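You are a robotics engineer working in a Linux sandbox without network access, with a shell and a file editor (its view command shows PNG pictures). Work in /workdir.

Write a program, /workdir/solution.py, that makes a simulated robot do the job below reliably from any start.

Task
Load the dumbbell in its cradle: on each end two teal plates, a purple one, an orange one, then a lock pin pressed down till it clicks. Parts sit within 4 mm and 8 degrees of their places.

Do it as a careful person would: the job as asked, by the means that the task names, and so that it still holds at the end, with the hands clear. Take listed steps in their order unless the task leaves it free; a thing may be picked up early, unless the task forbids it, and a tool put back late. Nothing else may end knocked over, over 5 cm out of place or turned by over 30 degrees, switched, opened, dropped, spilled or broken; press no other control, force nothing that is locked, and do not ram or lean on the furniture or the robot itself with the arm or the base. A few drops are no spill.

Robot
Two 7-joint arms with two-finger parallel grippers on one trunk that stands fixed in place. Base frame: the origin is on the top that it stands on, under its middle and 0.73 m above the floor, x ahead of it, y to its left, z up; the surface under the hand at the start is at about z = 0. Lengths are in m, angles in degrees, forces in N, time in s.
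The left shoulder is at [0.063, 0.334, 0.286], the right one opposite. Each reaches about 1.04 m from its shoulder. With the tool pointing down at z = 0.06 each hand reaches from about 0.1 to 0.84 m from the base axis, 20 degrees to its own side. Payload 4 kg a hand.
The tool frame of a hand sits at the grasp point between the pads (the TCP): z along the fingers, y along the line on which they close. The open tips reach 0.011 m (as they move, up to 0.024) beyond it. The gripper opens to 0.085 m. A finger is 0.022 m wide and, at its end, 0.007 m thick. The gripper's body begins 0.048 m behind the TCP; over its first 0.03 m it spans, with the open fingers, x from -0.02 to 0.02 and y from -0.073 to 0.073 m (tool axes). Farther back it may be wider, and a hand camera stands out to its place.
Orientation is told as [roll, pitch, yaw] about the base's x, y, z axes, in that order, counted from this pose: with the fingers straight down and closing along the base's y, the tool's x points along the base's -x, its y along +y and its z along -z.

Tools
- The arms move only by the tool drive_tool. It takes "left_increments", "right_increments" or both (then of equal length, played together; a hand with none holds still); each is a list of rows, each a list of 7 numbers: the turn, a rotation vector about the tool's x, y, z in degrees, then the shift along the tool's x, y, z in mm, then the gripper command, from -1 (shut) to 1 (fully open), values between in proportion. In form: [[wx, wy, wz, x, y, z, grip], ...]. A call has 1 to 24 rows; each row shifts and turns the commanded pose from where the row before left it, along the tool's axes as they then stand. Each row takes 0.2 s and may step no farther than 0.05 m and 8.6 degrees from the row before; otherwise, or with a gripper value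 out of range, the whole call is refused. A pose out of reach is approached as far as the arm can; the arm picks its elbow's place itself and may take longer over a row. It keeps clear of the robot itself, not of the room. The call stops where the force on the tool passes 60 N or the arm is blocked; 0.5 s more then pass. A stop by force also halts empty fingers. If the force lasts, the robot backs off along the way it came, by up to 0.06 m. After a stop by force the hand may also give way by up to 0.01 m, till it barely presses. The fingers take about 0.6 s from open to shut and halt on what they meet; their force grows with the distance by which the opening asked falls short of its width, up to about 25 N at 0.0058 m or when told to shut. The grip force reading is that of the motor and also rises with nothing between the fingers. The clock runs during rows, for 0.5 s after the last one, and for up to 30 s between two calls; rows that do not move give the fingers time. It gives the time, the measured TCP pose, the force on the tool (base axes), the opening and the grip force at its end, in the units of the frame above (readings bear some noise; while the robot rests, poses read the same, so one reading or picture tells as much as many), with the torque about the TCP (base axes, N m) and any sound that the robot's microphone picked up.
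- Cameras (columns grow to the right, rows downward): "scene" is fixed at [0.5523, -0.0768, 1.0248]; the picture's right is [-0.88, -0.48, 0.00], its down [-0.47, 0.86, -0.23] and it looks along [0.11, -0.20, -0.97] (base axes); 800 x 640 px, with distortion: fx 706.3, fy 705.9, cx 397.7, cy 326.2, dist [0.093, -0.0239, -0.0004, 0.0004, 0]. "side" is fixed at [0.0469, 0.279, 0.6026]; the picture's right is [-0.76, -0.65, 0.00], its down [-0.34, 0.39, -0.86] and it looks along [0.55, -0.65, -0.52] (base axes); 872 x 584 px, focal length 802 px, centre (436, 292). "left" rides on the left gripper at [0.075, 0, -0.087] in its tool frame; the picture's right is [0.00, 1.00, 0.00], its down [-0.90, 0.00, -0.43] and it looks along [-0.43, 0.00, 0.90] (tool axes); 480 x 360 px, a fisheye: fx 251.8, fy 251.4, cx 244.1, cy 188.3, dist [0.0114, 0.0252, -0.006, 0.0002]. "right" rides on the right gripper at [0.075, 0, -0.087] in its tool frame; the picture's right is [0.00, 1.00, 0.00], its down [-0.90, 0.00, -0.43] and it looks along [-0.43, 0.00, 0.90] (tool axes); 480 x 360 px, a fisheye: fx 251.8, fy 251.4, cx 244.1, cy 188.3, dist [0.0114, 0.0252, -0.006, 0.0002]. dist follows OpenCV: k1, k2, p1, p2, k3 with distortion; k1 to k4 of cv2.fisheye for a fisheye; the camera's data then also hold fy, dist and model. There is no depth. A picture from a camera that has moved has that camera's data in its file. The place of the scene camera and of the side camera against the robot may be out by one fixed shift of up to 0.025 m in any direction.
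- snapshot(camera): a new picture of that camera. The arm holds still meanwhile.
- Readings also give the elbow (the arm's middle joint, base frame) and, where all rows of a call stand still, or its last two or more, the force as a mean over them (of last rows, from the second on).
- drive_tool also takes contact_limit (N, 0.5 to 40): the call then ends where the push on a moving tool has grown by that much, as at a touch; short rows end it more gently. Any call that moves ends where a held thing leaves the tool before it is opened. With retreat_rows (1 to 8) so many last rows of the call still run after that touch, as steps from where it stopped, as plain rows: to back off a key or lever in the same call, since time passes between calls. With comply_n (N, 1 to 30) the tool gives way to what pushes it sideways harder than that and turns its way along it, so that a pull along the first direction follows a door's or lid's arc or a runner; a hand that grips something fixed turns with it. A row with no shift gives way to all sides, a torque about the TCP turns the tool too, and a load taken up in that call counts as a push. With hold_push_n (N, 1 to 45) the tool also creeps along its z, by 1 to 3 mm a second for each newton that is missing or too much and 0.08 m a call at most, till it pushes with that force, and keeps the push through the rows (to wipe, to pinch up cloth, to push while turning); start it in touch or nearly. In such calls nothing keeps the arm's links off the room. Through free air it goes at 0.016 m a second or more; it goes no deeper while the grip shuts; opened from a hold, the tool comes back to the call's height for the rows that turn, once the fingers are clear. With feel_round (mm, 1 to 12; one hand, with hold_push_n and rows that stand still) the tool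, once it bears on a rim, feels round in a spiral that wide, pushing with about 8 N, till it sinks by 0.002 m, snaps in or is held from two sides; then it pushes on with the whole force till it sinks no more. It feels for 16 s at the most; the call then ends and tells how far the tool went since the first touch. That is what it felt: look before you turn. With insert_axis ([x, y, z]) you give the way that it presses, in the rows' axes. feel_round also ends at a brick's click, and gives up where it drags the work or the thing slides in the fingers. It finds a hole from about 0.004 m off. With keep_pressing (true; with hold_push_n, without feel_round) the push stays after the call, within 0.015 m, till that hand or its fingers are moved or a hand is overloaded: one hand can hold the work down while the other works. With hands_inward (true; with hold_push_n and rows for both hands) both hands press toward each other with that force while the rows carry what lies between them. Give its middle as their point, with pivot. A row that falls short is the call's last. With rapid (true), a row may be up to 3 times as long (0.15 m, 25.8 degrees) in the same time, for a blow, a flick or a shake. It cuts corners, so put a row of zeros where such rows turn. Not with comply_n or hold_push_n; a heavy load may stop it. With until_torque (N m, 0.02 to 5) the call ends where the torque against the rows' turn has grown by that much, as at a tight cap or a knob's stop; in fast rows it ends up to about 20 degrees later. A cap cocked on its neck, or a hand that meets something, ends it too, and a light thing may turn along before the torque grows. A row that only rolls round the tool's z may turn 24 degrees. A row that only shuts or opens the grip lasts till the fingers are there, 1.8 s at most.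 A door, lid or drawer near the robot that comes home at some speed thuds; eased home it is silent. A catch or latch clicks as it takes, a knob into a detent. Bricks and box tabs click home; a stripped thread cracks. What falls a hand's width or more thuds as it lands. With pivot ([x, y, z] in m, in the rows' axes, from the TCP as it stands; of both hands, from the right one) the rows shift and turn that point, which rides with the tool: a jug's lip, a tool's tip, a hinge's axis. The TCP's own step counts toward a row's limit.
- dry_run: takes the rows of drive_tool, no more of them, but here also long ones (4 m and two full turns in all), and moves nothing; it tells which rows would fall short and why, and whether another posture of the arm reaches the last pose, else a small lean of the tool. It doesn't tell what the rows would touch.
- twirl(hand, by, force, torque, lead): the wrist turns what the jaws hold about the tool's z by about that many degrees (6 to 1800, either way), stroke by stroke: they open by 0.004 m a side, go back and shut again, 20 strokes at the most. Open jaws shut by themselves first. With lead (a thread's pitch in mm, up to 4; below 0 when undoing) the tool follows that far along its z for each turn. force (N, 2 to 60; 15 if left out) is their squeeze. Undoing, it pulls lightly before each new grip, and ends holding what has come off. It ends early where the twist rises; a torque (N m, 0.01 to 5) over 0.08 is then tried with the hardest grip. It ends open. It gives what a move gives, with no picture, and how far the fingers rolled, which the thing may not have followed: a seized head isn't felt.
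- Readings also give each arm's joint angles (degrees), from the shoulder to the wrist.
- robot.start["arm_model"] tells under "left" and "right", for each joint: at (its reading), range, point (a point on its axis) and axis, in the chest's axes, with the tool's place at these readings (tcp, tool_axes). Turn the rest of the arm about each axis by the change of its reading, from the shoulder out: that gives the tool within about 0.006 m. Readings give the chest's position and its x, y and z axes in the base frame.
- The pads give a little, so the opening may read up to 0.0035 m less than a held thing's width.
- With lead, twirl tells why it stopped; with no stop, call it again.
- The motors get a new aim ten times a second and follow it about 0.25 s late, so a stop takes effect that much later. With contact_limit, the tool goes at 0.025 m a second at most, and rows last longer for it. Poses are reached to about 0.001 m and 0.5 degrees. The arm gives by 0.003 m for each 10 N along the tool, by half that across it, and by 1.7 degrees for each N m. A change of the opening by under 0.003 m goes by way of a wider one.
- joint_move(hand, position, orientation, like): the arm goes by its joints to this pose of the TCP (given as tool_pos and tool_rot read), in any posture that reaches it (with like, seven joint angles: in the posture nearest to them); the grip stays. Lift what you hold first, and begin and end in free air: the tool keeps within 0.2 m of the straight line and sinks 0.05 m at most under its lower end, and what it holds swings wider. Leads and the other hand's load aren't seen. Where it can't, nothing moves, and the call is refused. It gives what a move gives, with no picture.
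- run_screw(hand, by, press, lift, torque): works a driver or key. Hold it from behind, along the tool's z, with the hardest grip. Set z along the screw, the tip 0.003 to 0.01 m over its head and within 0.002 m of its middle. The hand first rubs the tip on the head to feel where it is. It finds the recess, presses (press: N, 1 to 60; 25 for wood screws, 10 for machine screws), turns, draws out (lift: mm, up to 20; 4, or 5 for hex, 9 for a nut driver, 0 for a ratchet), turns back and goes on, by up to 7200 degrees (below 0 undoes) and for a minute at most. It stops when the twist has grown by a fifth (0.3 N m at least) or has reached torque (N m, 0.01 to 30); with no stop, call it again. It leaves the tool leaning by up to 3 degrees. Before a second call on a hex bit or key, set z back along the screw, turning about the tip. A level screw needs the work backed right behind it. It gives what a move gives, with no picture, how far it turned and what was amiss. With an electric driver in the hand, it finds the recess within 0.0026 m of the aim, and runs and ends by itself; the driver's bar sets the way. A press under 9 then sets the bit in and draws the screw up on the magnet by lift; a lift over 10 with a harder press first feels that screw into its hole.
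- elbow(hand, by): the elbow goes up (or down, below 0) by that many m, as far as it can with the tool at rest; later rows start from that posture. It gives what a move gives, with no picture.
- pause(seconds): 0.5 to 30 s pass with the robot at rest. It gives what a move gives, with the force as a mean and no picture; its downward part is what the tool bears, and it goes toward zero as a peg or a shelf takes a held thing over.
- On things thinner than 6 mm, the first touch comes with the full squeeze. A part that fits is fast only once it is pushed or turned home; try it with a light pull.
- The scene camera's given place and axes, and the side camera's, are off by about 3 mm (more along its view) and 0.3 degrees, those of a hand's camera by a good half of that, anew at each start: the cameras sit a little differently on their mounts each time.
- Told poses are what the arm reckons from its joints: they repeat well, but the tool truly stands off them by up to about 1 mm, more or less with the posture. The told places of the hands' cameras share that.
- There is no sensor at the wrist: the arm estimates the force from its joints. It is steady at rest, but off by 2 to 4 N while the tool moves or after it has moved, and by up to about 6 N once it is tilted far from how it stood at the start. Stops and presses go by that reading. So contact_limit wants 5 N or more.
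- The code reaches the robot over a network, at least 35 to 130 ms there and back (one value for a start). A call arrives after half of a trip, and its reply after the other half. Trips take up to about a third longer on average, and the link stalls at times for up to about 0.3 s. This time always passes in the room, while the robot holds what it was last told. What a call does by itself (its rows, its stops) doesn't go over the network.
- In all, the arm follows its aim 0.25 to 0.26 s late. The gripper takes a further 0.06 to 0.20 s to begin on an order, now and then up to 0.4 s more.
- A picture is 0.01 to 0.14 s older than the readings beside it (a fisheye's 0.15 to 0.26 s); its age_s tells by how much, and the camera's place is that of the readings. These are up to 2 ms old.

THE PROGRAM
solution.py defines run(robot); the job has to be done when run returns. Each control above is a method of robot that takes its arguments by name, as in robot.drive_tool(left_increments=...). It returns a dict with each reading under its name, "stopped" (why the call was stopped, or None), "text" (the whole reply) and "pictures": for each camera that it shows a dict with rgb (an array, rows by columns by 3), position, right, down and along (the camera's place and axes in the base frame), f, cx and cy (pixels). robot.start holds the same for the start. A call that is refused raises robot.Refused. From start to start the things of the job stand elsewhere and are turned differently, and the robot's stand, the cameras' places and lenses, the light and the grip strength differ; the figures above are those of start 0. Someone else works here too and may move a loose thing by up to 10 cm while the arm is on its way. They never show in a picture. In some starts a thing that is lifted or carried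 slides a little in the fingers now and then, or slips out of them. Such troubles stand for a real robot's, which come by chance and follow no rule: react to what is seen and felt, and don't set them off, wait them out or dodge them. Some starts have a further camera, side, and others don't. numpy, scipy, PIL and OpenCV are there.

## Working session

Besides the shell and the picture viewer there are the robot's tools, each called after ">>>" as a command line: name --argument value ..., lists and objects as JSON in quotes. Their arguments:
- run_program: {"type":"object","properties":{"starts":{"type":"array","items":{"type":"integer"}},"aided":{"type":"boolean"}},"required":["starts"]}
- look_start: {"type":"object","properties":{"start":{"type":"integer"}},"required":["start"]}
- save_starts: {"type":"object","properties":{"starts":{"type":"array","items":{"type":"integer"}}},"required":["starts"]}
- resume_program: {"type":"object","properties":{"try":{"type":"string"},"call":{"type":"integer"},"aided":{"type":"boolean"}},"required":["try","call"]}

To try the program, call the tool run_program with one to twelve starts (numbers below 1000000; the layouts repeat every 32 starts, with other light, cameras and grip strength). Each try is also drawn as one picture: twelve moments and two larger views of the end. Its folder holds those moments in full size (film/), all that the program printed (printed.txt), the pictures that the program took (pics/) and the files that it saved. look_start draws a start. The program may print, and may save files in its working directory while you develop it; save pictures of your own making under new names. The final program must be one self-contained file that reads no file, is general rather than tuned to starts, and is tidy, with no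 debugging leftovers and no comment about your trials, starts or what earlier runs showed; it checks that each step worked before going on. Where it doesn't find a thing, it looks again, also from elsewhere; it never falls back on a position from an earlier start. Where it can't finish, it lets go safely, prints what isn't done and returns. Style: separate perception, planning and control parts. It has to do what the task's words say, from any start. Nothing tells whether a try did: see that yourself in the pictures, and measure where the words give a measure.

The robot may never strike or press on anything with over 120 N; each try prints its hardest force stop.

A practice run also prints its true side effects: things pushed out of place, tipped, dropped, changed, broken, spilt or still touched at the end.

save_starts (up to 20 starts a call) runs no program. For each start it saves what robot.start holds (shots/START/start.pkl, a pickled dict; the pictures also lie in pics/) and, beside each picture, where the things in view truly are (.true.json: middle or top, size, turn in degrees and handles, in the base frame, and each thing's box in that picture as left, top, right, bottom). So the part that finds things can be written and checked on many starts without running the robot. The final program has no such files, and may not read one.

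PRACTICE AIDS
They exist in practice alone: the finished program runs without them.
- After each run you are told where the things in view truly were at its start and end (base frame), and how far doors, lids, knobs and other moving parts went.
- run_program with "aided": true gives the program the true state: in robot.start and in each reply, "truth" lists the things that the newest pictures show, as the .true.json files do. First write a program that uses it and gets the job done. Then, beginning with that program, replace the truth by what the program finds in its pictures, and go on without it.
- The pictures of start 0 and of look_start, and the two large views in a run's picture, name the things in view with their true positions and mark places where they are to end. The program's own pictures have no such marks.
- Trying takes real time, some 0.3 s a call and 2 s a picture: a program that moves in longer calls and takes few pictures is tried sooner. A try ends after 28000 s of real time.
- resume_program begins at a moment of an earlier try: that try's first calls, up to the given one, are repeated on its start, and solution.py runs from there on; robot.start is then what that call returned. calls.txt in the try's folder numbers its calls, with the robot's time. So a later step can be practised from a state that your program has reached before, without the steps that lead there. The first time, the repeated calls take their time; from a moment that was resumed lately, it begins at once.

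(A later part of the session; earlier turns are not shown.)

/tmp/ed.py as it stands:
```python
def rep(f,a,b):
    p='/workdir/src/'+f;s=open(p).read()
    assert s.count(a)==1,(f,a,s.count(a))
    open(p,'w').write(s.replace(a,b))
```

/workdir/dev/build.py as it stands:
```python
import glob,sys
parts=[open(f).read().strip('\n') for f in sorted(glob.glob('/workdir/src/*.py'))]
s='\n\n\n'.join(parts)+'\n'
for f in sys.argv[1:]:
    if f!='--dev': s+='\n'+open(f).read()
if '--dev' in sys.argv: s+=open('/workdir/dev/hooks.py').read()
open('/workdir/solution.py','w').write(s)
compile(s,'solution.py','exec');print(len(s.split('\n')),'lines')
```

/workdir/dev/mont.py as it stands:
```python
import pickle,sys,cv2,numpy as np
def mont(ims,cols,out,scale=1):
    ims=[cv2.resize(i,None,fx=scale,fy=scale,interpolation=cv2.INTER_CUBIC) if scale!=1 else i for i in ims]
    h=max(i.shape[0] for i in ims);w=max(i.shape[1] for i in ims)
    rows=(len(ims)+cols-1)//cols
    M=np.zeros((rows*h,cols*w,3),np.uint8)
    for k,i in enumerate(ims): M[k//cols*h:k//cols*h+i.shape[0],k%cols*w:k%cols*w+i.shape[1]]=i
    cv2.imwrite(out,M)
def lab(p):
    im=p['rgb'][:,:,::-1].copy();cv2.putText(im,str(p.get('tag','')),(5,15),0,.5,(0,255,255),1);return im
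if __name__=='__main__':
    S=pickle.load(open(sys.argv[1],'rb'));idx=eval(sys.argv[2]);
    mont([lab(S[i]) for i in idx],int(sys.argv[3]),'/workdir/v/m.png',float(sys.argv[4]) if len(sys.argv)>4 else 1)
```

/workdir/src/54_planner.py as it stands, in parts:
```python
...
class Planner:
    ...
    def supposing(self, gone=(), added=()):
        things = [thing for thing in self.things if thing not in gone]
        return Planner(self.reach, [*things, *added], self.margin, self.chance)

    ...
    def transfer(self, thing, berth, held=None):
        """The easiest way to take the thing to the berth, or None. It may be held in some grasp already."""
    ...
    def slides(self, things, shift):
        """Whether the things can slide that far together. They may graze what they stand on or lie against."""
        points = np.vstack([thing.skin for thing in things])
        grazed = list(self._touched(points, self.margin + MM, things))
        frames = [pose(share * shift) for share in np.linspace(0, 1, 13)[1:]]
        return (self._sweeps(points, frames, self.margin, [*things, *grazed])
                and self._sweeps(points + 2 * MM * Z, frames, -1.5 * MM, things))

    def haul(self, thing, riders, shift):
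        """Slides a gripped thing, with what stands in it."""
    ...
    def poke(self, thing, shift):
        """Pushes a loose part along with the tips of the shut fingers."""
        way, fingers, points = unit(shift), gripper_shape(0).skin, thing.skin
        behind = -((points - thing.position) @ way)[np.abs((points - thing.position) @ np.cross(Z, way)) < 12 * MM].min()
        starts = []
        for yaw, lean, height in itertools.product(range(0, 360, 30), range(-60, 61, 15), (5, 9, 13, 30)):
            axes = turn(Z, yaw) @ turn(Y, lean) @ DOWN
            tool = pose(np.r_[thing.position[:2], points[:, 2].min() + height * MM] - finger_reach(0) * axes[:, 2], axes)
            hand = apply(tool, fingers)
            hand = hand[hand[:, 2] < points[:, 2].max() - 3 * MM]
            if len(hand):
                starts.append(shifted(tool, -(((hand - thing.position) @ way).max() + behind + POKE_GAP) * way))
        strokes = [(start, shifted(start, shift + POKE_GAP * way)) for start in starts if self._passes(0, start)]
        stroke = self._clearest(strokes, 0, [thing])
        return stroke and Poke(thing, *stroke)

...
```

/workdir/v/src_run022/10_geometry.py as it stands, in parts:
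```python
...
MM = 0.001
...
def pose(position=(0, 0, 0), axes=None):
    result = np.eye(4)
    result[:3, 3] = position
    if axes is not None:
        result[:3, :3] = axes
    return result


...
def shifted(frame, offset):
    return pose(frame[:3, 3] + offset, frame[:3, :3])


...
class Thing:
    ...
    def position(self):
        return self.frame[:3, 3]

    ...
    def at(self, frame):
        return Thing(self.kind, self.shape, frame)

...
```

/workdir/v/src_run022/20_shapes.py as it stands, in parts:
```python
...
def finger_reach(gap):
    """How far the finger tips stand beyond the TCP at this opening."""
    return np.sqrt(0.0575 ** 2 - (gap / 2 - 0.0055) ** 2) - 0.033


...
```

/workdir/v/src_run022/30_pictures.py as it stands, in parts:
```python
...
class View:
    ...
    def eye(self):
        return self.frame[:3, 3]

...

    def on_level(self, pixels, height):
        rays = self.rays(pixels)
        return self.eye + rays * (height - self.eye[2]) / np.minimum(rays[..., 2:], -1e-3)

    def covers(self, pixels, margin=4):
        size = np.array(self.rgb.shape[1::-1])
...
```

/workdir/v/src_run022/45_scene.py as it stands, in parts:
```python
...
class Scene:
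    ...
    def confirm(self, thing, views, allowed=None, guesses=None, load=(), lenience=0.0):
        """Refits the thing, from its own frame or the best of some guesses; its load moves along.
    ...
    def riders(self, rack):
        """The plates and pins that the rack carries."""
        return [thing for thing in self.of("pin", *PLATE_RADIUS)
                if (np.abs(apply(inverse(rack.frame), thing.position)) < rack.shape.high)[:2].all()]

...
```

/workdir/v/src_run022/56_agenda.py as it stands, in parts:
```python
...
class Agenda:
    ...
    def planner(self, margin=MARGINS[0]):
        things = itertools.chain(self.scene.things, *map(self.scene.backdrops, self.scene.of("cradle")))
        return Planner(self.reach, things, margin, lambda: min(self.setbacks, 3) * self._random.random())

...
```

```bash
cd /workdir; cat src/56_agenda.py src/60_arm.py
```

```text
# ======================================================================================
# Planning, part 4: what to do next
# ======================================================================================

MARGINS = (2.5 * MM, 1.2 * MM, 0.0)


class Agenda:
    """Chooses the next step from the state of the scene."""

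    def __init__(self, reach, scene):
        self.reach, self.scene = reach, scene
        self.rack_homes = []
        self.steps_taken = self.setbacks = self.setbacks_in_a_row = 0
        self._last_place = np.zeros(3)
        self._random = np.random.default_rng(0)

    def planner(self, margin=MARGINS[0]):
        things = itertools.chain(self.scene.things, *map(self.scene.backdrops, self.scene.of("cradle")))
        return Planner(self.reach, things, margin, lambda: min(self.setbacks, 3) * self._random.random())

    def next_step(self):
        """The first step that can be done, with as wide a margin as possible; None if there is none."""
        self.steps_taken += 1
        step = next(filter(None, self._steps([self.planner(margin) for margin in MARGINS])), None)
        if step:
            self._last_place = step.thing.position.copy()
        return step

    def _steps(self, planners):
        """The job's own steps. A loose part is moved for no other gain if it balks, or if they lead nowhere."""
        dumbbell = Dumbbell(self.scene)
        loose = [part for part in self.scene.of(*PLATE_RADIUS, "pin")
                 if part not in dumbbell.parts() and not self.scene.rack_of(part)]
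        if self.setbacks_in_a_row % 3 == 2:
            balking = [part for part in loose if np.linalg.norm(part.position - self._last_place) < 25 * MM]
            for part, planner in itertools.product(balking, planners):
                yield from self._freeing(planner, part)
        for planner in planners:
            yield from self._options(planner)
        wanted = [part for part in loose if part.kind == dumbbell.next_kind()]
        hemmed_in = [part for part in loose if part not in wanted and not self._lies_free(planners[0], part)]
        for part, planner in itertools.product(wanted + hemmed_in, planners):
            yield from self._freeing(planner, part)

    def way_back(self, thing, grasp, origin):
        """Where to put a held thing that cannot go on, standing or lying as it did at its origin."""
        before = thing.at(origin)
        spots = self._free_spots(thing, origin[2, 3] - before.skin[:, 2].min())
        berths = self._free_blocks(thing) if thing.kind == "pin" and is_upright(before) else []
        berths += [] if self.scene.rack_of(before) else [bench_berth([origin])]
        berths += [bench_berth([pose(spot, origin[:3, :3])]) for spot in spots]
        plans = (self.planner(margin).transfer(thing, berth, grasp) for berth in berths for margin in MARGINS)
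        return next(filter(None, plans), None)

    def note_haul(self, rack):
        """Remembers where a rack stood before it was first hauled."""
        if all(rack is not self._rack_from(home) for home in self.rack_homes):
            self.rack_homes.append(rack.frame)

    def undone(self):
        """What is still to do, in words."""
        if not (self.scene.of("cradle") and self.scene.of("bar")):
            return ["the bar or its cradle was not found, so nothing could be checked"]
        dumbbell = Dumbbell(self.scene)
        left = [] if dumbbell.seated else ["the bar is not seated in the cradle"]
        for end, name in ENDS.items():
            if lacking := LOADING_ORDER[len(dumbbell.plates(end)):]:
                left.append(f"the {name} end lacks plates ({', '.join(lacking)})")
            if not dumbbell.in_order(end) or not dumbbell.is_tight(end):
                left.append(f"the plates on the {name} end are not in their places")
            if not dumbbell.is_locked(end):
                left.append(f"the {name} end is not locked")
        return left + ["a rack is not back in its place" for _ in self._strayed_racks()]

    def _options(self, planner):
        dumbbell = Dumbbell(self.scene)
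        if not all(map(dumbbell.in_order, ENDS)):
            return
        for end in ENDS:
            if not dumbbell.is_tight(end):
                yield planner.shove(dumbbell, end) if dumbbell.seated else planner.pull_off(dumbbell, end)
                return
        loose_pins = [pin for pin in self.scene.of("pin") if pin not in map(dumbbell.pin, ENDS)]
        fewest = min(len(dumbbell.plates(end)) for end in ENDS)
        if fewest < len(LOADING_ORDER):
            for pin in loose_pins:
                if (np.abs(apply(inverse(dumbbell.cradle.frame), pin.position)[:2]) < (0.165, 0.075)).all():
                    yield from self._parking(planner, pin)
            if dumbbell.seated:
                yield from self._clearing_for(self._loading, planner, loose_pins)
            else:
                yield from self._clearing_for(self._seating, planner, loose_pins)
            return
        for end, pin in itertools.product(ENDS, loose_pins):
            if not dumbbell.pin(end) and is_upright(pin):
                yield planner.transfer(pin, hole_berth(dumbbell.bar, end))
        for pin in loose_pins:
            yield from self._parking(planner, pin)
        for end in ENDS:
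            if dumbbell.pin(end) and not dumbbell.is_locked(end):
                yield planner.press(dumbbell, end)
        for rack, home in self._strayed_racks():
            riders, shift = self.scene.riders(rack), home[:3, 3] - rack.position
            if planner.slides([rack, *riders], shift):
                yield planner.haul(rack, riders, shift)

    def _clearing_for(self, options, planner, pins):
        """The options; failing those, the parking of a pin that stands in their way."""
        yield from options(planner)
        for gone in (*([pin] for pin in pins), pins):
            if any(options(planner.supposing(gone))):
                for pin in gone:
                    yield from self._parking(planner, pin)

    def _seating(self, planner):
        """The bar into the cradle: a quarter turn at a time if it is rolled, by way of a freer place if hemmed in."""
        dumbbell = Dumbbell(self.scene)
        bar, berths = dumbbell.bar, [cradle_berth(dumbbell.cradle)]
        if dumbbell.roll > (100 if dumbbell.in_cradle else 30):
            berths.append(cradle_berth(dumbbell.cradle, (-90, 90)))
        for berth in berths:
            yield planner.transfer(bar, berth)
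        level = turn(np.cross(Z, bar.axis), 90 - angle_between(bar.axis, Z)) @ bar.frame[:3, :3]
        for spot, yaw in itertools.product(self._free_spots(bar, COLLAR_RADIUS), range(0, 360, 45)):
            moved = bar.at(pose(spot, turn(Z, yaw - bearing(bar.axis)) @ level))
            aside = planner.transfer(bar, bench_berth([moved.frame]))
            if aside and any(planner.supposing([bar], [moved]).transfer(moved, berth) for berth in berths):
                yield aside

    def _loading(self, planner):
        """The next plate onto the lighter end; if it cannot go there at once, it is first put handier."""
        dumbbell = Dumbbell(self.scene)
        end = min(ENDS, key=lambda end: len(dumbbell.plates(end)))
        index = len(dumbbell.plates(end))
        berth = sleeve_berth(dumbbell.bar, end, index)
        entry = berth.frame(berth.seats[0], berth.lead)[:3, 3]
        plates = sorted((plate for plate in self.scene.of(LOADING_ORDER[index]) if plate not in dumbbell.parts()),
                        key=lambda plate: np.linalg.norm(plate.position - entry))
        for plate in plates:
            yield planner.transfer(plate, berth)
            if not self.scene.rack_of(plate) and planner.is_grippable(plate):
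                yield from self._standing_up(planner, plate, berth)
        for plate in plates:
            if self.scene.rack_of(plate):
                yield from self._fetching(planner, self.scene.rack_of(plate), plate, berth)

    def _standing_up(self, planner, plate, berth):
        """A plate that fell badly is stood on its rim at a free spot, from where it can go to the berth."""
        for spot in self._free_spots(plate, PLATE_RADIUS[plate.kind]):
            stood = [plate.at(pose(spot, turn(Z, yaw))) for yaw in range(0, 180, 30)]
            ways = [side * trial.axis for trial in stood for side in (1, -1)
                    if planner.supposing([plate], [trial]).transfer(trial, berth)]
            if ways:
                yield planner.transfer(plate, bench_berth(spun(spot, ways, 15)))

    def _fetching(self, planner, rack, plate, berth):
        """Hauls of a rack, shortest first, after which the plate is well within reach."""
        riders = self.scene.riders(rack)
        nearer = rack.axis * np.sign(rack.axis @ (self.reach.shoulder - rack.position))
        for spare, distance, skew in itertools.product((12 * MM, 3 * MM), np.arange(20, 131, 10) * MM, (0, -20, 20)):
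            way = turn(Z, skew) @ nearer
            short = planner.supposing([rack, *riders], [thing.at(shifted(thing.frame, (distance - spare) * way))
                                                        for thing in (rack, *riders) if thing is not plate])
            moved = plate.at(shifted(plate.frame, (distance - spare) * way))
            if planner.slides([rack, *riders], distance * way) and short.supposing(added=[moved]).transfer(moved, berth):
                yield planner.haul(rack, riders, distance * way)

    def _parking(self, planner, pin):
        """The pin into the block of a rack; if it lies badly for that, to a free spot first."""
        if self.scene.rack_of(pin) or not planner.is_grippable(pin):
            return
        berths = self._free_blocks(pin)
        for berth in berths:
            yield planner.transfer(pin, berth)
        if not is_upright(pin):
            ways = sorted(map(heading, range(0, 360, 45)), key=lambda way: angle_between(way, pin.axis))
            for spot, way in itertools.product(self._free_spots(pin, PIN_RADIUS), ways):
                laid = pin.at(pose(spot, axes_along(way)))
                if any(planner.supposing([pin], [laid]).transfer(laid, berth) for berth in berths):
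                    yield planner.transfer(pin, bench_berth(spun(spot, [way], 15)))

    def _freeing(self, planner, part):
        """Moves that give a loose part more room: it is carried clear, or else dragged or pushed out."""
        if part.kind == "pin":
            yield from self._parking(planner, part)
        level = [heading(degrees) for degrees in range(0, 360, 30)]
        postures = ([(PIN_RADIUS, level)] if part.kind == "pin" else
                    [(PLATE_RADIUS[part.kind], level), (PLATE_THICKNESS[part.kind] / 2, [Z, -Z])])
        for height, directions in postures:
            for spot in self._free_spots(part, height):
                yield planner.transfer(part, bench_berth(spun(spot, directions, 15)))
        outward = self._free_spots(part, 0)[0] - part.position
        ways = sorted(map(heading, range(0, 360, 20)), key=lambda way: planner.chance() - way @ unit(outward))
        for way, distance in itertools.product(ways, (60 * MM, 40 * MM, 25 * MM)):
            moved = part.at(shifted(part.frame, distance * way))
            if planner.slides([part], distance * way) and planner.supposing([part], [moved]).is_grippable(moved):
                yield planner.haul(part, [], distance * way) or planner.poke(part, distance * way)

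    def _lies_free(self, planner, part):
        room = min(other.clearance(part.skin, 30 * MM) for other in self.scene.without(part))
        return room > 20 * MM and planner.is_grippable(part)

    def _free_blocks(self, pin):
        """The berths for the pin in the racks that carry no other pin, the nearest first."""
        racks = [rack for rack in self.scene.of("rack")
                 if all(thing.kind != "pin" or thing is pin for thing in self.scene.riders(rack))]
        racks.sort(key=lambda rack: np.linalg.norm(rack.position - self.reach.shoulder))
        return [block_berth(rack) for rack in racks]

    def _free_spots(self, thing, height):
        """A few places over the bench, beside the cradle, that have much room round them."""
        spots = apply(self.scene.one("cradle").frame,
                      lattice((*range(-260, -179, 20), 180, 200), range(0, 121, 20), [height / MM]))
        room = [min(other.clearance(spot[None], 70 * MM) for other in self.scene.without(thing)) for spot in spots]
        chosen = []
        for spot in spots[np.argsort(0.02 * np.linalg.norm(spots - thing.position, axis=1) - room)]:
            if all(np.linalg.norm(spot - other) > 55 * MM for other in (thing.position, *chosen)):
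                chosen.append(spot)
        return chosen[:3]

    def _rack_from(self, home):
        return min(self.scene.of("rack"), key=lambda rack: np.linalg.norm(rack.position - home[:3, 3]))

    def _strayed_racks(self):
        """The racks that were hauled away, each with the frame that it came from."""
        for home in self.rack_homes:
            rack = self._rack_from(home)
            if np.linalg.norm(rack.position - home[:3, 3]) > 12 * MM:
                yield rack, pose(home[:3, 3], rack.frame[:3, :3])
# ======================================================================================
# Control, part 1: one arm
# ======================================================================================

class Trouble(Exception):
    """A step did not go as planned."""


def between(start, end, share):
    return start @ twist_pose(share * pose_twist(inverse(start) @ end))


class Arm:
    """Moves one hand in the base frame. `aim` is the pose last commanded."""

    MAX_ROWS = 24

    def __init__(self, robot, hand):
        self.robot, self.hand = robot, hand
        self.reply = robot.start
        self.reach = Reach(robot.start, hand)
        self.camera = Camera()
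        self.aim = self.tool
        self.opening = self.gap
        self._fell_short = False

    def _read(self, name):
        return np.array(self.reply[f"{self.hand}_{name}"], float)

    @property
    def tool(self):
        axes = Rotation.from_euler("xyz", self._read("tool_rot"), degrees=True).as_matrix()
        return pose(self._read("tool_pos"), axes @ DOWN)

    @property
    def gap(self):
        return float(self._read("finger_gap"))

    @property
    def cramped(self):
        """Whether a move has fallen short in the present posture, or the shoulder has swung over."""
        return self._fell_short or abs(self._read("joint angles")[0]) > 110

    @property
    def heard_click(self):
        return any(sound in str(self.reply.get("heard")) for sound in ("snap", "click"))

    def _row(self, start, end):
        twist = pose_twist(inverse(start) @ end)
        command = np.clip(2 * self.opening / FULL_OPENING - 1, -1, 1)
        return [float(value) for value in (*np.degrees(twist[3:]), *(twist[:3] / MM), command)]

    def _aim_after_stop(self, poses):
        """A stop leaves the aim on the rows' line, as far along as the tool got."""
        tool = self.tool
        passed = [between(start, end, share) for start, end in zip(poses, poses[1:])
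                  for share in np.linspace(0, 1, 26)]
        nearest = min(passed, key=lambda frame: np.linalg.norm(frame[:3, 3] - tool[:3, 3]))
        off, askew = separation(nearest, tool)
        return nearest if off < 3 * MM and askew < 2 else tool

    def _drive(self, poses, **options):
        """Drives through the poses, one row each. Returns why it stopped early, or None."""
        for first in range(0, len(poses), self.MAX_ROWS):
            batch = [self.aim, *poses[first:first + self.MAX_ROWS]]
            rows = [self._row(start, end) for start, end in zip(batch, batch[1:])]
            self.reply = self.robot.drive_tool(**{f"{self.hand}_increments": rows}, **options)
            if self.reply["stopped"]:
                self.aim = self._aim_after_stop(batch)
                return self.reply["stopped"]
            self.aim = batch[-1]
        return None

    def move(self, *waypoints, step=30 * MM, rest=0):
        """Moves through free air, then stands still for some rows."""
        poses = self.reach.path([self.aim, *waypoints], step)
        if not rest and all(np.allclose(frame, self.aim, atol=1e-4) for frame in poses):
            return
        stopped = self._drive(poses + poses[-1:] * rest)
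        if stopped:
            raise Trouble(f"the {self.hand} arm was stopped: {stopped}")
        off, askew = separation(self.tool, self.aim)
        if off > 8 * MM or askew > 4:
            self.aim, self._fell_short = self.tool, True
            raise Trouble(f"the {self.hand} arm fell short by {off / MM:.0f} mm and {askew:.0f} degrees")

    def feel(self, *waypoints, force, step=5 * MM):
        """Moves slowly till it meets that force. Returns how far short of the last waypoint it ended."""
        way = [self.aim, *waypoints]
        self._drive(self.reach.path(way, step, swing=3), contact_limit=force)
        return (way[-1] - self.tool)[:3, 3] @ unit((way[-1] - way[-2])[:3, 3])

    def set_opening(self, opening):
        self.opening = min(opening, FULL_OPENING)
        self._drive([self.aim])

    def unwind(self, tool, posture):
        """Goes to the pose by the joints, into the posture nearest to the given angles."""
        angles = Rotation.from_matrix(tool[:3, :3] @ DOWN).as_euler("xyz", degrees=True)
        self.reply = self.robot.joint_move(hand=self.hand, position=tool[:3, 3].tolist(),
                                           orientation=angles.tolist(), like=list(posture))
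        self.aim, self._fell_short = self.tool, False

    def raise_elbow(self):
        """Brings the elbow back up if it has swung aside."""
        span = self.reach.span(self.tool)
        if angle_between(np.cross(span, self._read("elbow") - self.reach.shoulder), np.cross(span, Z)) > 25:
            self.reply = self.robot.elbow(hand=self.hand, by=0.2)

    def trim(self):
        """At rest, takes up half of the lag between aim and tool; the rest is friction, which varies."""
        self.aim = between(self.aim, self.tool, 0.5)

    def look(self):
        """A picture from the hand's camera; the arm has to be at rest."""
        self.trim()
        picture = self.robot.snapshot(camera=self.hand)["pictures"][self.hand]
        return View(picture, self.camera, [Thing("gripper", gripper_shape(round(self.gap / MM)), self.tool)])
```

```bash
cd /workdir; cat src/70_skills.py src/80_job.py; cat /tmp/plan.txt | cut -c1-120
```

```text
# ======================================================================================
# Control, part 2: carrying out the steps, and checking each
# ======================================================================================

STILL_ROWS = 3
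TOUCH_FORCE, HAUL_FORCE = 10, 30
SEATING_OVERRUN = 3 * MM
EMPTY_STEP, LOADED_STEP = 45 * MM, 14 * MM
# Where a way in is tried, one try after the other: how far (mm) beside the seat, in two directions.
NUDGES = ((0, 0), (2, 0), (-2, 0), (4, 0), (-4, 0), (0, 1.8), (0, -1.8))


class Worker:
    """Does the agenda's steps with one arm and keeps the scene up to date."""

    def __init__(self, arm, scene, agenda):
        self.arm, self.reach, self.scene, self.agenda = arm, arm.reach, scene, agenda
        self.taken = None               # the thing in the fingers, its grasp and the frame that it came from

    def perform(self, step):
        {Transfer: self._transfer, Haul: self._haul, Poke: self._poke, Stroke: self._stroke}[type(step)](*step)

    # ---- getting about and looking

    def _follow(self, route, opening):
        if route is None:
            raise Trouble("there is no free way for the hand")
        step = LOADED_STEP if self.taken else EMPTY_STEP
        self.arm.move(route[0], step=min(step, 30 * MM))
        self.arm.raise_elbow()
        self.arm.opening = opening
        self.arm.move(*route[1:-1], step=step)
        self.arm.raise_elbow()
        self.arm.move(route[-1], step=min(step, 30 * MM), rest=STILL_ROWS)

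    def travel(self, tool, opening, planner=None):
        if self.taken:
            raise Trouble("the hand is not free")
        self._follow((planner or self.agenda.planner()).route(self.arm.aim, tool, opening), opening)

    def look_from(self, sights, planner=None):
        """Pictures for the sights (target, yaw, slant, distance) that the hand can take safely."""
        planner, views = planner or self.agenda.planner(), []
        for tool in (planner.vantage(*sight) for sight in sights):
            if tool is not None:
                self.travel(tool, FULL_OPENING, planner)
                views.append(self.arm.look())
        return views

    def examine_bar(self, slant):
        """Looks at the bar from both its sides. Returns whether that showed its roll."""
        bar = self.scene.one("bar")
        views = self.look_from([(bar.position, bearing(bar.axis) + side, slant, 0.22) for side in (90, 270)])
        clear = bool(views) and self.scene.examine_bar(views)
        Dumbbell(self.scene).square_up()
        return clear

    def _check(self, thing, view):
        """Refits a thing that should stand in view, with what it stands on or carries."""
        dumbbell = Dumbbell(self.scene)
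        if dumbbell.seated and thing in (dumbbell.bar, *dumbbell.parts()):
            gone = thing in dumbbell.refit([view], [] if thing is dumbbell.bar else [thing])
        else:
            load = self.scene.riders(thing) if thing.kind == "rack" else []
            gone = thing not in (BENCH, dumbbell.cradle) and self.scene.confirm(thing, [view], load=load) is False
        if gone:
            raise Trouble(f"the {name_of(thing)} is not where it should be")

    # ---- gripping

    def _descend(self, tool):
        if self.arm.feel(self.reach.backed(tool, 0.6 * HOVER), tool, force=TOUCH_FORCE) > 2.5 * MM:
            raise Trouble("the fingers met something on their way down")

    def _take(self, thing, grasp):
        self.travel(self.reach.backed(thing.frame @ grasp.stance, HOVER), grasp.opening)
        self._check(thing, self.arm.look())
        if not self.agenda.planner(-MM).can_grip(thing, grasp):
            raise Trouble(f"the {name_of(thing)} lies too badly for this grip")
        self._descend(thing.frame @ grasp.stance)
        self.arm.set_opening(0)
        if abs(self.arm.gap + MM - grasp.width) > 4 * MM:
            self.arm.set_opening(grasp.opening)
            raise Trouble(f"the fingers did not close on the {name_of(thing)}")

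    def _withdraw(self):
        self.arm.move(self.reach.backed(self.arm.aim, RETREAT), step=15 * MM, rest=STILL_ROWS)

    def _let_go(self, opening):
        self.arm.set_opening(opening)
        self.taken = None
        self._withdraw()

    def _grasp_as_seen(self, thing, grasp, view):
        """The grasp, corrected for how the thing now sits in the fingers. Glare can hide a pin's small head."""
        thing.frame = self.arm.tool @ inverse(grasp.hold)
        shown = self.scene.confirm_held(thing, self.arm.tool, [view])
        if self.arm.gap < grasp.width / 2 or (shown is False and thing.kind != "pin"):
            raise Trouble(f"the {name_of(thing)} is not in the fingers as it should be")
        return grasp.holding(thing, self.arm.tool)

    # ---- the steps

    def _transfer(self, thing, grasp, placement):
        self._take(thing, grasp)
        rack, grip = self.scene.rack_of(thing), self.arm.aim
        self.taken = thing, grasp, grip @ inverse(grasp.hold)
        self.arm.move(self.reach.within(shifted(grip, LIFT * Z)), step=10 * MM, rest=STILL_ROWS)
        view = self.arm.look()
        self._grasp_as_seen(thing, grasp, view)
        if rack and self.scene.confirm(rack, [view], load=[r for r in self.scene.riders(rack) if r is not thing]) is False:
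            self.arm.feel(grip, force=TOUCH_FORCE)
            self._let_go(grasp.opening)
            raise Trouble(f"the rack came along with the {name_of(thing)}")
        self._deliver(thing, grasp, placement)

    def _deliver(self, thing, grasp, placement):
        """Carries the held thing to its berth and lets it go there."""
        held = grasp.holding(thing, self.arm.tool)
        self._follow(self.agenda.planner().carry(thing, held, self.arm.aim, placement, low=True), 0)
        berth, seat = placement.berth, placement.seat
        short = self._insert(thing, grasp, berth, seat)
        self._let_go(grasp.width + RELEASE_PLAY)
        thing.frame = berth.resting(seat, short)
        if thing.kind == "bar":
            self.examine_bar(35)
        else:
            self._check(thing, self.arm.look())

    def _insert(self, thing, grasp, berth, seat):
        """Takes the held thing into its seat. Returns how far short of the seat it is."""
        for nudge in NUDGES:
            view = self.arm.look()
            seen = self._grasp_as_seen(thing, grasp, view)
            self._check(berth.host, view)
            plans = (self.agenda.planner(margin).placement(thing, seen, berth, seat) for margin in MARGINS)
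            placement = next(filter(None, plans), None)
            if placement is None:
                raise Trouble(f"the {name_of(thing)} sits too badly in the fingers")
            aimed = placement.short or -SEATING_OVERRUN
            nudged = berth.nudged(seat, seen.hold, nudge)
            start, goal = (berth.frame(nudged, short) @ seen.hold for short in (berth.lead, aimed))
            self.arm.move(start, step=10 * MM, rest=2)
            self.arm.trim()
            short = aimed + self.arm.feel(goal, force=berth.force, step=berth.pace)
            if self.arm.gap < grasp.width / 2:
                raise Trouble(f"the {name_of(thing)} slipped out of the fingers")
            if short <= berth.slack + berth.grace:
                return short
            self.arm.move(start, step=10 * MM, rest=STILL_ROWS)
        raise Trouble(f"the {name_of(thing)} would not go into its place")

    def _haul(self, thing, grasp, goal):
        self._take(thing, grasp)
        start = self.arm.tool
        short = self.arm.feel(goal @ grasp.stance, force=HAUL_FORCE if thing.kind == "rack" else TOUCH_FORCE)
        if thing.kind != "rack":
            self._let_go(grasp.opening)
            return self.scene.forget(thing)
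        self.agenda.note_haul(thing)
        displace([thing, *self.scene.riders(thing)], shifted(thing.frame, (self.arm.tool - start)[:3, 3] * [1, 1, 0]))
        self._let_go(grasp.opening)
        self._check(thing, self.arm.look())
        if short > 10 * MM:
            raise Trouble("the rack would not slide")

    def _poke(self, thing, start, end):
        self.travel(self.reach.backed(start, HOVER), 0)
        self._descend(start)
        self.arm.feel(end, force=TOUCH_FORCE, step=3 * MM)
        self.arm.move(between(self.arm.aim, start, 0.1), step=5 * MM)
        self._withdraw()
        self.scene.forget(thing)

    def _stroke(self, thing, home, opening, start, end, overruns, force):
        self.travel(self.reach.backed(start, HOVER), opening)
        self._descend(start)
        way, arrived = unit((end - start)[:3, 3]), False
        for overrun in overruns:
            short = self.arm.feel(shifted(end, overrun * way), force=force, step=3 * MM) - overrun
            arrived = self.arm.heard_click or short < MM
            if arrived or self.arm.reply["stopped"]:
                break
        self.arm.move(shifted(end, -(short + 3 * MM) * way), step=5 * MM)
        self._withdraw()
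        if thing.kind == "pin" and not arrived:
            raise Trouble("the pin did not click home")
        thing.frame = home
        if thing.kind == "pin":
            self.scene.clicked.append(thing)
        else:
            self._check(thing, self.arm.look())

    # ---- after a setback

    def _still_holds(self):
        return self.taken and self.arm.gap > self.taken[1].width / 2

    def put_back(self):
        """Takes what the hand still holds back to a safe place, and gets the hand clear."""
        if not self._still_holds():
            return self._let_go(self.arm.gap + RELEASE_PLAY)
        thing, grasp, origin = self.taken
        thing.frame = self.arm.tool @ inverse(grasp.hold)
        way_back = self.agenda.way_back(thing, grasp.holding(thing, self.arm.tool), origin)
        if way_back is None:
            raise Trouble(f"there is no way back for the {name_of(thing)}")
        return self._deliver(*way_back)

    def put_down(self):
        """Lowers what the hand holds onto whatever lies under it, and lets go."""
        if self._still_holds():
            self.arm.feel(shifted(self.arm.aim, -self.arm.aim[2, 3] * Z), force=TOUCH_FORCE)
        self._let_go(self.arm.gap + RELEASE_PLAY)
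# ======================================================================================
# The job
# ======================================================================================

IDLE_POSE = pose((0.35, 0.35, 0.38), downward(45))
SAFE_HEIGHT = 0.33
# Poses of the working hand that leave the scene camera a free view of the bench.
PARKING_POSES = [pose((0.27, -0.36, SAFE_HEIGHT), downward(90)), pose((0.30, -0.12, SAFE_HEIGHT), downward(90))]
PARKING_POSTURE = (6, -14, 10, 114, 2, 80, -86)
WORK_AREA = ((0.33, -0.7), (0.8, 0.0))
# What the hand's camera looks at, from the cradle: x, y, the tool's yaw, the slant and the distance.
WIDE_SIGHTS = [(-0.15, 0.12, 90, 22, 0.33), (0.15, 0.12, 90, 22, 0.33), (0.0, 0.10, 180, 12, 0.30),
               (0.19, 0.18, 270, 15, 0.31), (0.0, 0.16, 270, 20, 0.33), (-0.19, 0.18, 270, 15, 0.31)]
CLOSE_SIGHTS = [(-0.09, -0.04, 90, 15, 0.27), (0.09, -0.04, 90, 15, 0.27), (0.1, 0.0, 190, 35, 0.27),
                (0.08, 0.0, 260, 45, 0.27), (-0.08, 0.0, 280, 45, 0.27), (-0.1, 0.0, 310, 45, 0.27)]
SURVEY_AREA = ((-0.42, -0.2), (0.36, 0.42))
SURVEY_SHIFTS = [(0, 0, 0), (0.04, -0.05, 25), (-0.05, 0.05, -25)]
MOST_STEPS, MOST_SETBACKS = 80, 20


class Job:
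    """Looks, plans and works till the dumbbell is loaded or nothing more can be done."""

    def __init__(self, robot):
        self.robot, self.scene = robot, Scene()
        self.idle_arm, self.arm = Arm(robot, "left"), Arm(robot, "right")
        self.agenda = Agenda(self.arm.reach, self.scene)
        self.worker = Worker(self.arm, self.scene, self.agenda)
        self.shifts = itertools.cycle(SURVEY_SHIFTS)

    def _make_room(self):
        self.idle_arm.move(IDLE_POSE, step=45 * MM)

    def _take_posture(self):
        """Lifts the hand and parks it with the elbow up and the wrist in the middle of its range."""
        lifted = shifted(self.arm.aim, max(SAFE_HEIGHT - self.arm.aim[2, 3], 0) * Z)
        with contextlib.suppress(Trouble):
            self.arm.move(self.arm.reach.within(lifted))
        if self.arm.tool[2, 3] < SAFE_HEIGHT - 60 * MM:
            raise Trouble("the hand could not be lifted clear")
        self.arm.unwind(PARKING_POSES[0], PARKING_POSTURE)

    def _sight_cradle(self):
        """The cradle as the scene camera shows it, which is only roughly in its place."""
        for parking in PARKING_POSES:
            self.arm.move(parking, step=45 * MM)
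            view = View(self.robot.snapshot(camera="scene")["pictures"]["scene"], Camera())
            for frame, rating in Search([view], *WORK_AREA).candidates("cradle", *POSTURES["cradle"], 3)[:1]:
                if rating >= KIT["cradle"][1]:
                    cradle = make("cradle", frame if frame[0, 0] > 0 else turned(frame, Z, 180))
                    self.scene.leaflet_foot = leaflet_foot(view, cradle)
                    return cradle
        raise Trouble("the cradle is not in sight")

    def _survey(self):
        """Finds all the things of the job, looking again from elsewhere while one is missing."""
        known_bars = self.scene.of("bar")
        for sights in (WIDE_SIGHTS, CLOSE_SIGHTS, WIDE_SIGHTS, WIDE_SIGHTS):
            cradle = self.scene.one("cradle") if self.scene.of("cradle") else self._sight_cradle()
            planner = Planner(self.arm.reach, [cradle, *self.scene.things, *self.scene.backdrops(cradle)], MARGINS[0])
            dx, dy, twist = next(self.shifts)
            views = self.worker.look_from([(cradle.position + (x + dx, y + dy, 0), yaw + twist, slant, distance)
                                           for x, y, yaw, slant, distance in sights], planner)
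            self.scene.update(views, *(cradle.position[:2] + corner for corner in SURVEY_AREA))
            if not self.scene.missing():
                break
        if not (self.scene.of("cradle") and self.scene.of("bar")):
            raise Trouble("not found: " + ", ".join(self.scene.missing()))
        if self.scene.of("bar") != known_bars:
            if not self.scene.examine_bar(views) or Dumbbell(self.scene).roll > 15:
                self.worker.examine_bar(45)
        Dumbbell(self.scene).square_up()

    def _work(self):
        """Does steps till there is none left that a fresh survey bears out."""
        self._survey()
        surveys = 1
        while self.agenda.steps_taken < MOST_STEPS:
            if self.arm.cramped:
                self._take_posture()
            step = self.agenda.next_step()
            if step:
                self.worker.perform(step)
                surveys = self.agenda.setbacks_in_a_row = 0
                if step.thing not in self.scene.things:
                    self._survey()
            elif surveys < (len(SURVEY_SHIFTS) if self.agenda.undone() else 1):
                self._survey()
                surveys += 1
            else:
                return

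    def _succeeds(self, action):
        try:
            action()
            return True
        except (Trouble, self.robot.Refused) as trouble:
            print(f"Setback: {trouble}.")
            self.agenda.setbacks += 1
            self.agenda.setbacks_in_a_row += 1
            return False

    def run(self):
        """Returns what is not done, in words."""
        self._succeeds(self._make_room)
        self._succeeds(self._take_posture)
        while self.agenda.setbacks < MOST_SETBACKS and not self._succeeds(self._work):
            if not self._succeeds(self.worker.put_back):
                self._succeeds(self.worker.put_down)
            if self.arm.cramped and not self.worker.taken:
                self._succeeds(self._take_posture)
        self._succeeds(lambda: self.worker.travel(PARKING_POSES[0], FULL_OPENING))
        return self.agenda.undone()


def run(robot):
    undone = Job(robot).run()
    print("Not done: " + "; ".join(undone) + "." if undone else "The dumbbell is loaded and locked.")
1 1 t3 ok bar>cradle t1 . t0 . t3 . t1 . p3 . p0 . o4 . o0 . pin>bar pin>bar . .
2 1 t2 ok bar>cradle t0 . t0 . t2 . t1 . p1 . p0 . o3 . o1 . pin>bar pin>bar . .
0 1 t6 ok pin>bench pin>bench(y162 l0 s567|y180 l0 s684 sh0 c3.0) bar>cradle t0 . t0 . t2 . HAUL[-20.   1.] t2 . p1 . p0
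3 1 t6 ok bar>cradle(y184 l0 s500|y180 l11 s500 sh0 c2.5) bar>cradle(y180 l45 s500|y180 l45 s571 sh4 c0.0) bar>cradle t1
3 -1 t5 ok bar>cradle(y184 l0 s500|y180 l11 s521 sh0 c2.5) bar>cradle(y180 l45 s571|y180 l45 s500 sh0 c0.0) t1 . t0 . t3
4 1 t2 ok bar>cradle(y265 l15 s559|y180 l15 s533 sh0 c2.5) t0 . t0 . t2 . t2 . p2 . p0 . o3 . o2 . pin>bar pin>bar . .
5 1 t2 ok pin>rack bar>cradle t1 . t0 . t3 . t1 . p2 . p0 . o4 . o1 . pin>bar pin>bar . .
6 1 t2 ok bar>cradle t1 . t0 . t3 . t1 . p1 . p0 . o4 . o0 . pin>bar pin>rack(y87 l40 s673|y270 l50 s454 sh12 c0.0) pin>
7 1 t4 ok bar>cradle t0 . t0 . t4 . HAUL[-30.   0.] t1 . p2 . p0 . o5 . o1 . pin>bar pin>bar . . HAUL[30. -0.]
8 1 t5 ok pin>rack bar>cradle t0 . t0 . t0 . HAUL[-46.  20.] t2 . p0 . p0 . o0 . o2 . pin>bar pin>bar(y255 l7 s577|y180 
9 1 t3 ok bar>cradle t0 . t0 . t3 . t1 . p2 . p0 . o3 . o0 . pin>bar(y255 l7 s681|y180 l7 s377 sh0 c0.0) pin>bench(y70 l
11 1 t4 ok pin>rack bar>cradle t0 . t0 . t2 . HAUL[-40.   3.] t2 . p1 . p0 . o2 . o1 . pin>bar pin>bar . . HAUL[40. -3.]
10 1 t6 ok pin>bench(y202 l15 s465|y180 l15 s362 sh0 c0.0) bar>cradle t0 . t0 . t1 . HAUL[-40.   0.] t1 . p0 . p0 . o2 .
13 1 t4 ok bar>cradle t0 . t0 . t2 . HAUL[-40.   1.] t2 . p1 . p0 . o3 . o1 . pin>bar pin>bar . . HAUL[40. -1.]
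12 1 t5 ok bar>cradle t1 . t0 . t2 . HAUL[-50.   1.] [3s] t1 . p2 . p0 . o3 . o1 . pin>bar pin>rack(y84 l30 s536|y266 l6
14 1 t2 ok bar>cradle(y210 l25 s310|y180 l48 s581 sh0 c1.5) bar>cradle(y180 l45 s501|y180 l45 s571 sh0 c0.0) t1 . t0 . t
14 -1 t2 ok bar>cradle(y210 l25 s443|y180 l48 s498 sh0 c2.5) bar>cradle(y180 l45 s571|y180 l45 s501 sh0 c0.0) t1 . t0 . 
15 -1 t5 ok bar>cradle(y186 l5 s503|y180 l6 s498 sh0 c4.0) bar>cradle(y180 l45 s572|y180 l45 s501 sh0 c0.0) t0 . t0 . t0
15 1 t5 ok bar>cradle(y186 l5 s503|y180 l16 s482 sh0 c4.0) bar>cradle(y180 l45 s501|y180 l45 s572 sh0 c0.0) t0 . t0 . t0
16 1 t4 ok bar>cradle(y182 l15 s567|y180 l30 s543 sh0 c0.5) t0 . t0 . t2 . HAUL[-30.   0.] t1 . p2 . p0 . o4 . o1 . pin>
16 -1 t4 ok bar>cradle(y182 l10 s565|y180 l55 s515 sh0 c0.5) t0 . t0 . t2 . HAUL[-30.   0.] t1 . p2 . p0 . o4 . o1 . pin
```

```bash
cd /workdir; cat > /tmp/e.py <<'EOF'
exec(open('/workdir/dev/ed.py').read())
rep('30_pictures.py', '''    def on_level(self, pixels, height):
        rays = self.rays(pixels)
        return self.eye + rays * (height - self.eye[2]) / np.minimum(rays[..., 2:], -1e-3)

''', '')
rep('54_planner.py', '''        behind = -((points - thing.position) @ way)[np.abs((points - thing.position) @ np.cross(Z, way)) < 12 * MM].min()
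        starts = []
''', '''        offsets, lowest = points - thing.position, np.r_[thing.position[:2], points[:, 2].min()]
        behind = -(offsets @ way)[np.abs(offsets @ np.cross(Z, way)) < 12 * MM].min()
        starts = []
''')
rep('54_planner.py', '''            tool = pose(np.r_[thing.position[:2], points[:, 2].min() + height * MM] - finger_reach(0) * axes[:, 2], axes)
''', '''            tool = pose(lowest + height * MM * Z - finger_reach(0) * axes[:, 2], axes)
''')
rep('56_agenda.py', '''            short = planner.supposing([rack, *riders], [thing.at(shifted(thing.frame, (distance - spare) * way))
                                                        for thing in (rack, *riders) if thing is not plate])
            moved = plate.at(shifted(plate.frame, (distance - spare) * way))
            if planner.slides([rack, *riders], distance * way) and short.supposing(added=[moved]).transfer(moved, berth):
                yield planner.haul(rack, riders, distance * way)
''', '''            moved = {thing: thing.at(shifted(thing.frame, (distance - spare) * way)) for thing in (rack, *riders)}
            if (planner.slides([rack, *riders], distance * way)
                    and planner.supposing(moved, moved.values()).transfer(moved[plate], berth)):
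                yield planner.haul(rack, riders, distance * way)
''')
rep('70_skills.py', '''        if rack and self.scene.confirm(rack, [view], load=[r for r in self.scene.riders(rack) if r is not thing]) is False:
''', '''        riders = [rider for rider in self.scene.riders(rack) if rider is not thing] if rack else []
        if rack and self.scene.confirm(rack, [view], load=riders) is False:
''')
EOF
python3 /tmp/e.py; awk 'length>120{print FILENAME": "FNR}' src/*.py; grep -n "on_level" -r dev src | head; cat /tmp/plan.txt | cut -c1-40 | awk '{print $1,$2,$4}' | tr '\n' ';'
```

```text
1 1 ok;2 1 ok;0 1 ok;3 1 ok;3 -1 ok;4 1 ok;5 1 ok;6 1 ok;7 1 ok;8 1 ok;9 1 ok;11 1 ok;10 1 ok;13 1 ok;12 1 ok;14 1 ok;14 -1 ok;15 -1 ok;15 1 ok;16 1 ok;16 -1 ok;18 1 ok;17 1 ok;19 1 ok;20 1 ok;22 1 ok;21 1 ok;23 1 ok;24 1 ok;26 1 ok;27 1 ok;25 1 ok;28 1 ok;29 1 ok;
```

```bash
cd /workdir; sleep 20; cp /tmp/plan.txt /tmp/plan_before.txt; wc -l /tmp/plan.txt; head -20 dev/t_plan.py; pgrep -f t_plan
```

```text
36 /tmp/plan.txt
exec(open('/workdir/dev/lib.py').read())
import time
R=pickle.load(open('/workdir/v/truth_scenes.pkl','rb'))
def desc(r,t): 
    l,y=r._lean_and_yaw(t);return 'y%.0f l%.0f s%.0f'%(y,lean_of(t),np.linalg.norm(r.span(t))*1e3)
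def one(a):
    s,sign=a
    sc=Scene();sc.things=[make(k,f) for k,f in R[s][0]];true_foot(s,sc)
    if not sc.of('rest'): sc.things.append(make('rest',pose([.54,-.285,0])))
    bar=sc.one('bar');t=R[s][1][0]
    if t>20: bar.frame=turned(bar.frame,bar.axis,sign*t)
    reach=Reach(load(s),'right');ag=Agenda(reach,sc);out=[];T0=time.time();here=pose([.4,-.3,.25],downward(180))
    for n in range(45):
        t0=time.time();st=None
        for m in MARGINS:
            st=next(filter(None,ag._options(ag.planner(m))),None)
            if st: break
        dt=time.time()-t0
        if st is None: break
        flag=(' M%.1f'%(m*1e3) if m<.002 else '')+(' [%.0fs]'%dt if dt>2.5 else '')
```

```bash
cd /workdir; export OMP_NUM_THREADS=1 OPENBLAS_NUM_THREADS=1; cat dev/lib.py | head -20; python3 dev/build.py; timeout 500 python3 dev/t_plan.py > /tmp/plan.txt 2>&1; sort -n -k1,1 -k2,2 /tmp/plan.txt | sed 's/ t[0-9]* ok/ ok/; s/ \[[0-9]*s\]//g' > /tmp/a; sort -n -k1,1 -k2,2 /tmp/plan_before.txt | sed 's/ t[0-9]* ok/ ok/; s/ \[[0-9]*s\]//g' > /tmp/b; diff /tmp/a /tmp/b | cut -c1-200; grep -c " ok " /tmp/plan.txt; wc -l /tmp/plan.txt; grep -c NOROUTE /tmp/plan.txt
```

```text
import sys,glob,pickle,json,os
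sys.path.insert(0,'/workdir/dev')
for f in sorted(glob.glob('/workdir/src/*.py')):
    exec(compile(open(f).read(),f,'exec'))
from mont import mont
from cam import load,truth
def tool_of(st,h='right'):
    return pose(st[h+'_tool_pos'],Rotation.from_euler('xyz',st[h+'_tool_rot'],degrees=True).as_matrix()@np.diag([-1.,1,-1]))
def shots(run): return pickle.load(open(glob.glob(f'/workdir/runs/{run}*/shots.pkl')[0],'rb'))
def img(v,s=1):
    im=np.clip(v.rgb[:,:,::-1]*190,0,255).astype(np.uint8)
    return cv2.resize(im,None,fx=s,fy=s,interpolation=cv2.INTER_CUBIC) if s!=1 else im.copy()
def dots(im,px,s,col,r=1):
    for p in px:
        if np.all(np.abs(p)<1e4): cv2.circle(im,tuple(np.round(((p+.5)*s-.5)*16).astype(int).tolist()),int(r*16),col,-1,cv2.LINE_AA,4)
def wire(im,v,t,s,col=(0,255,0),hide=True):
    for so in t.shape.solids:
        if len(so.normals)<14: P=so._along_edges(slice(None),1.5*MM)[0]
        else: P=so.outline(apply(inverse(t.frame),v.eye),1.5*MM)[0]
        P=apply(t.frame,P)
2586 lines
36
36 /tmp/plan.txt
0
```

```bash
cd /workdir; python3 dev/build.py; cp -r src v/src_run023; cp solution.py v/solution_023.py; grep -n "open(\|pickle\|truth" solution.py
```

```text
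2586 lines
```

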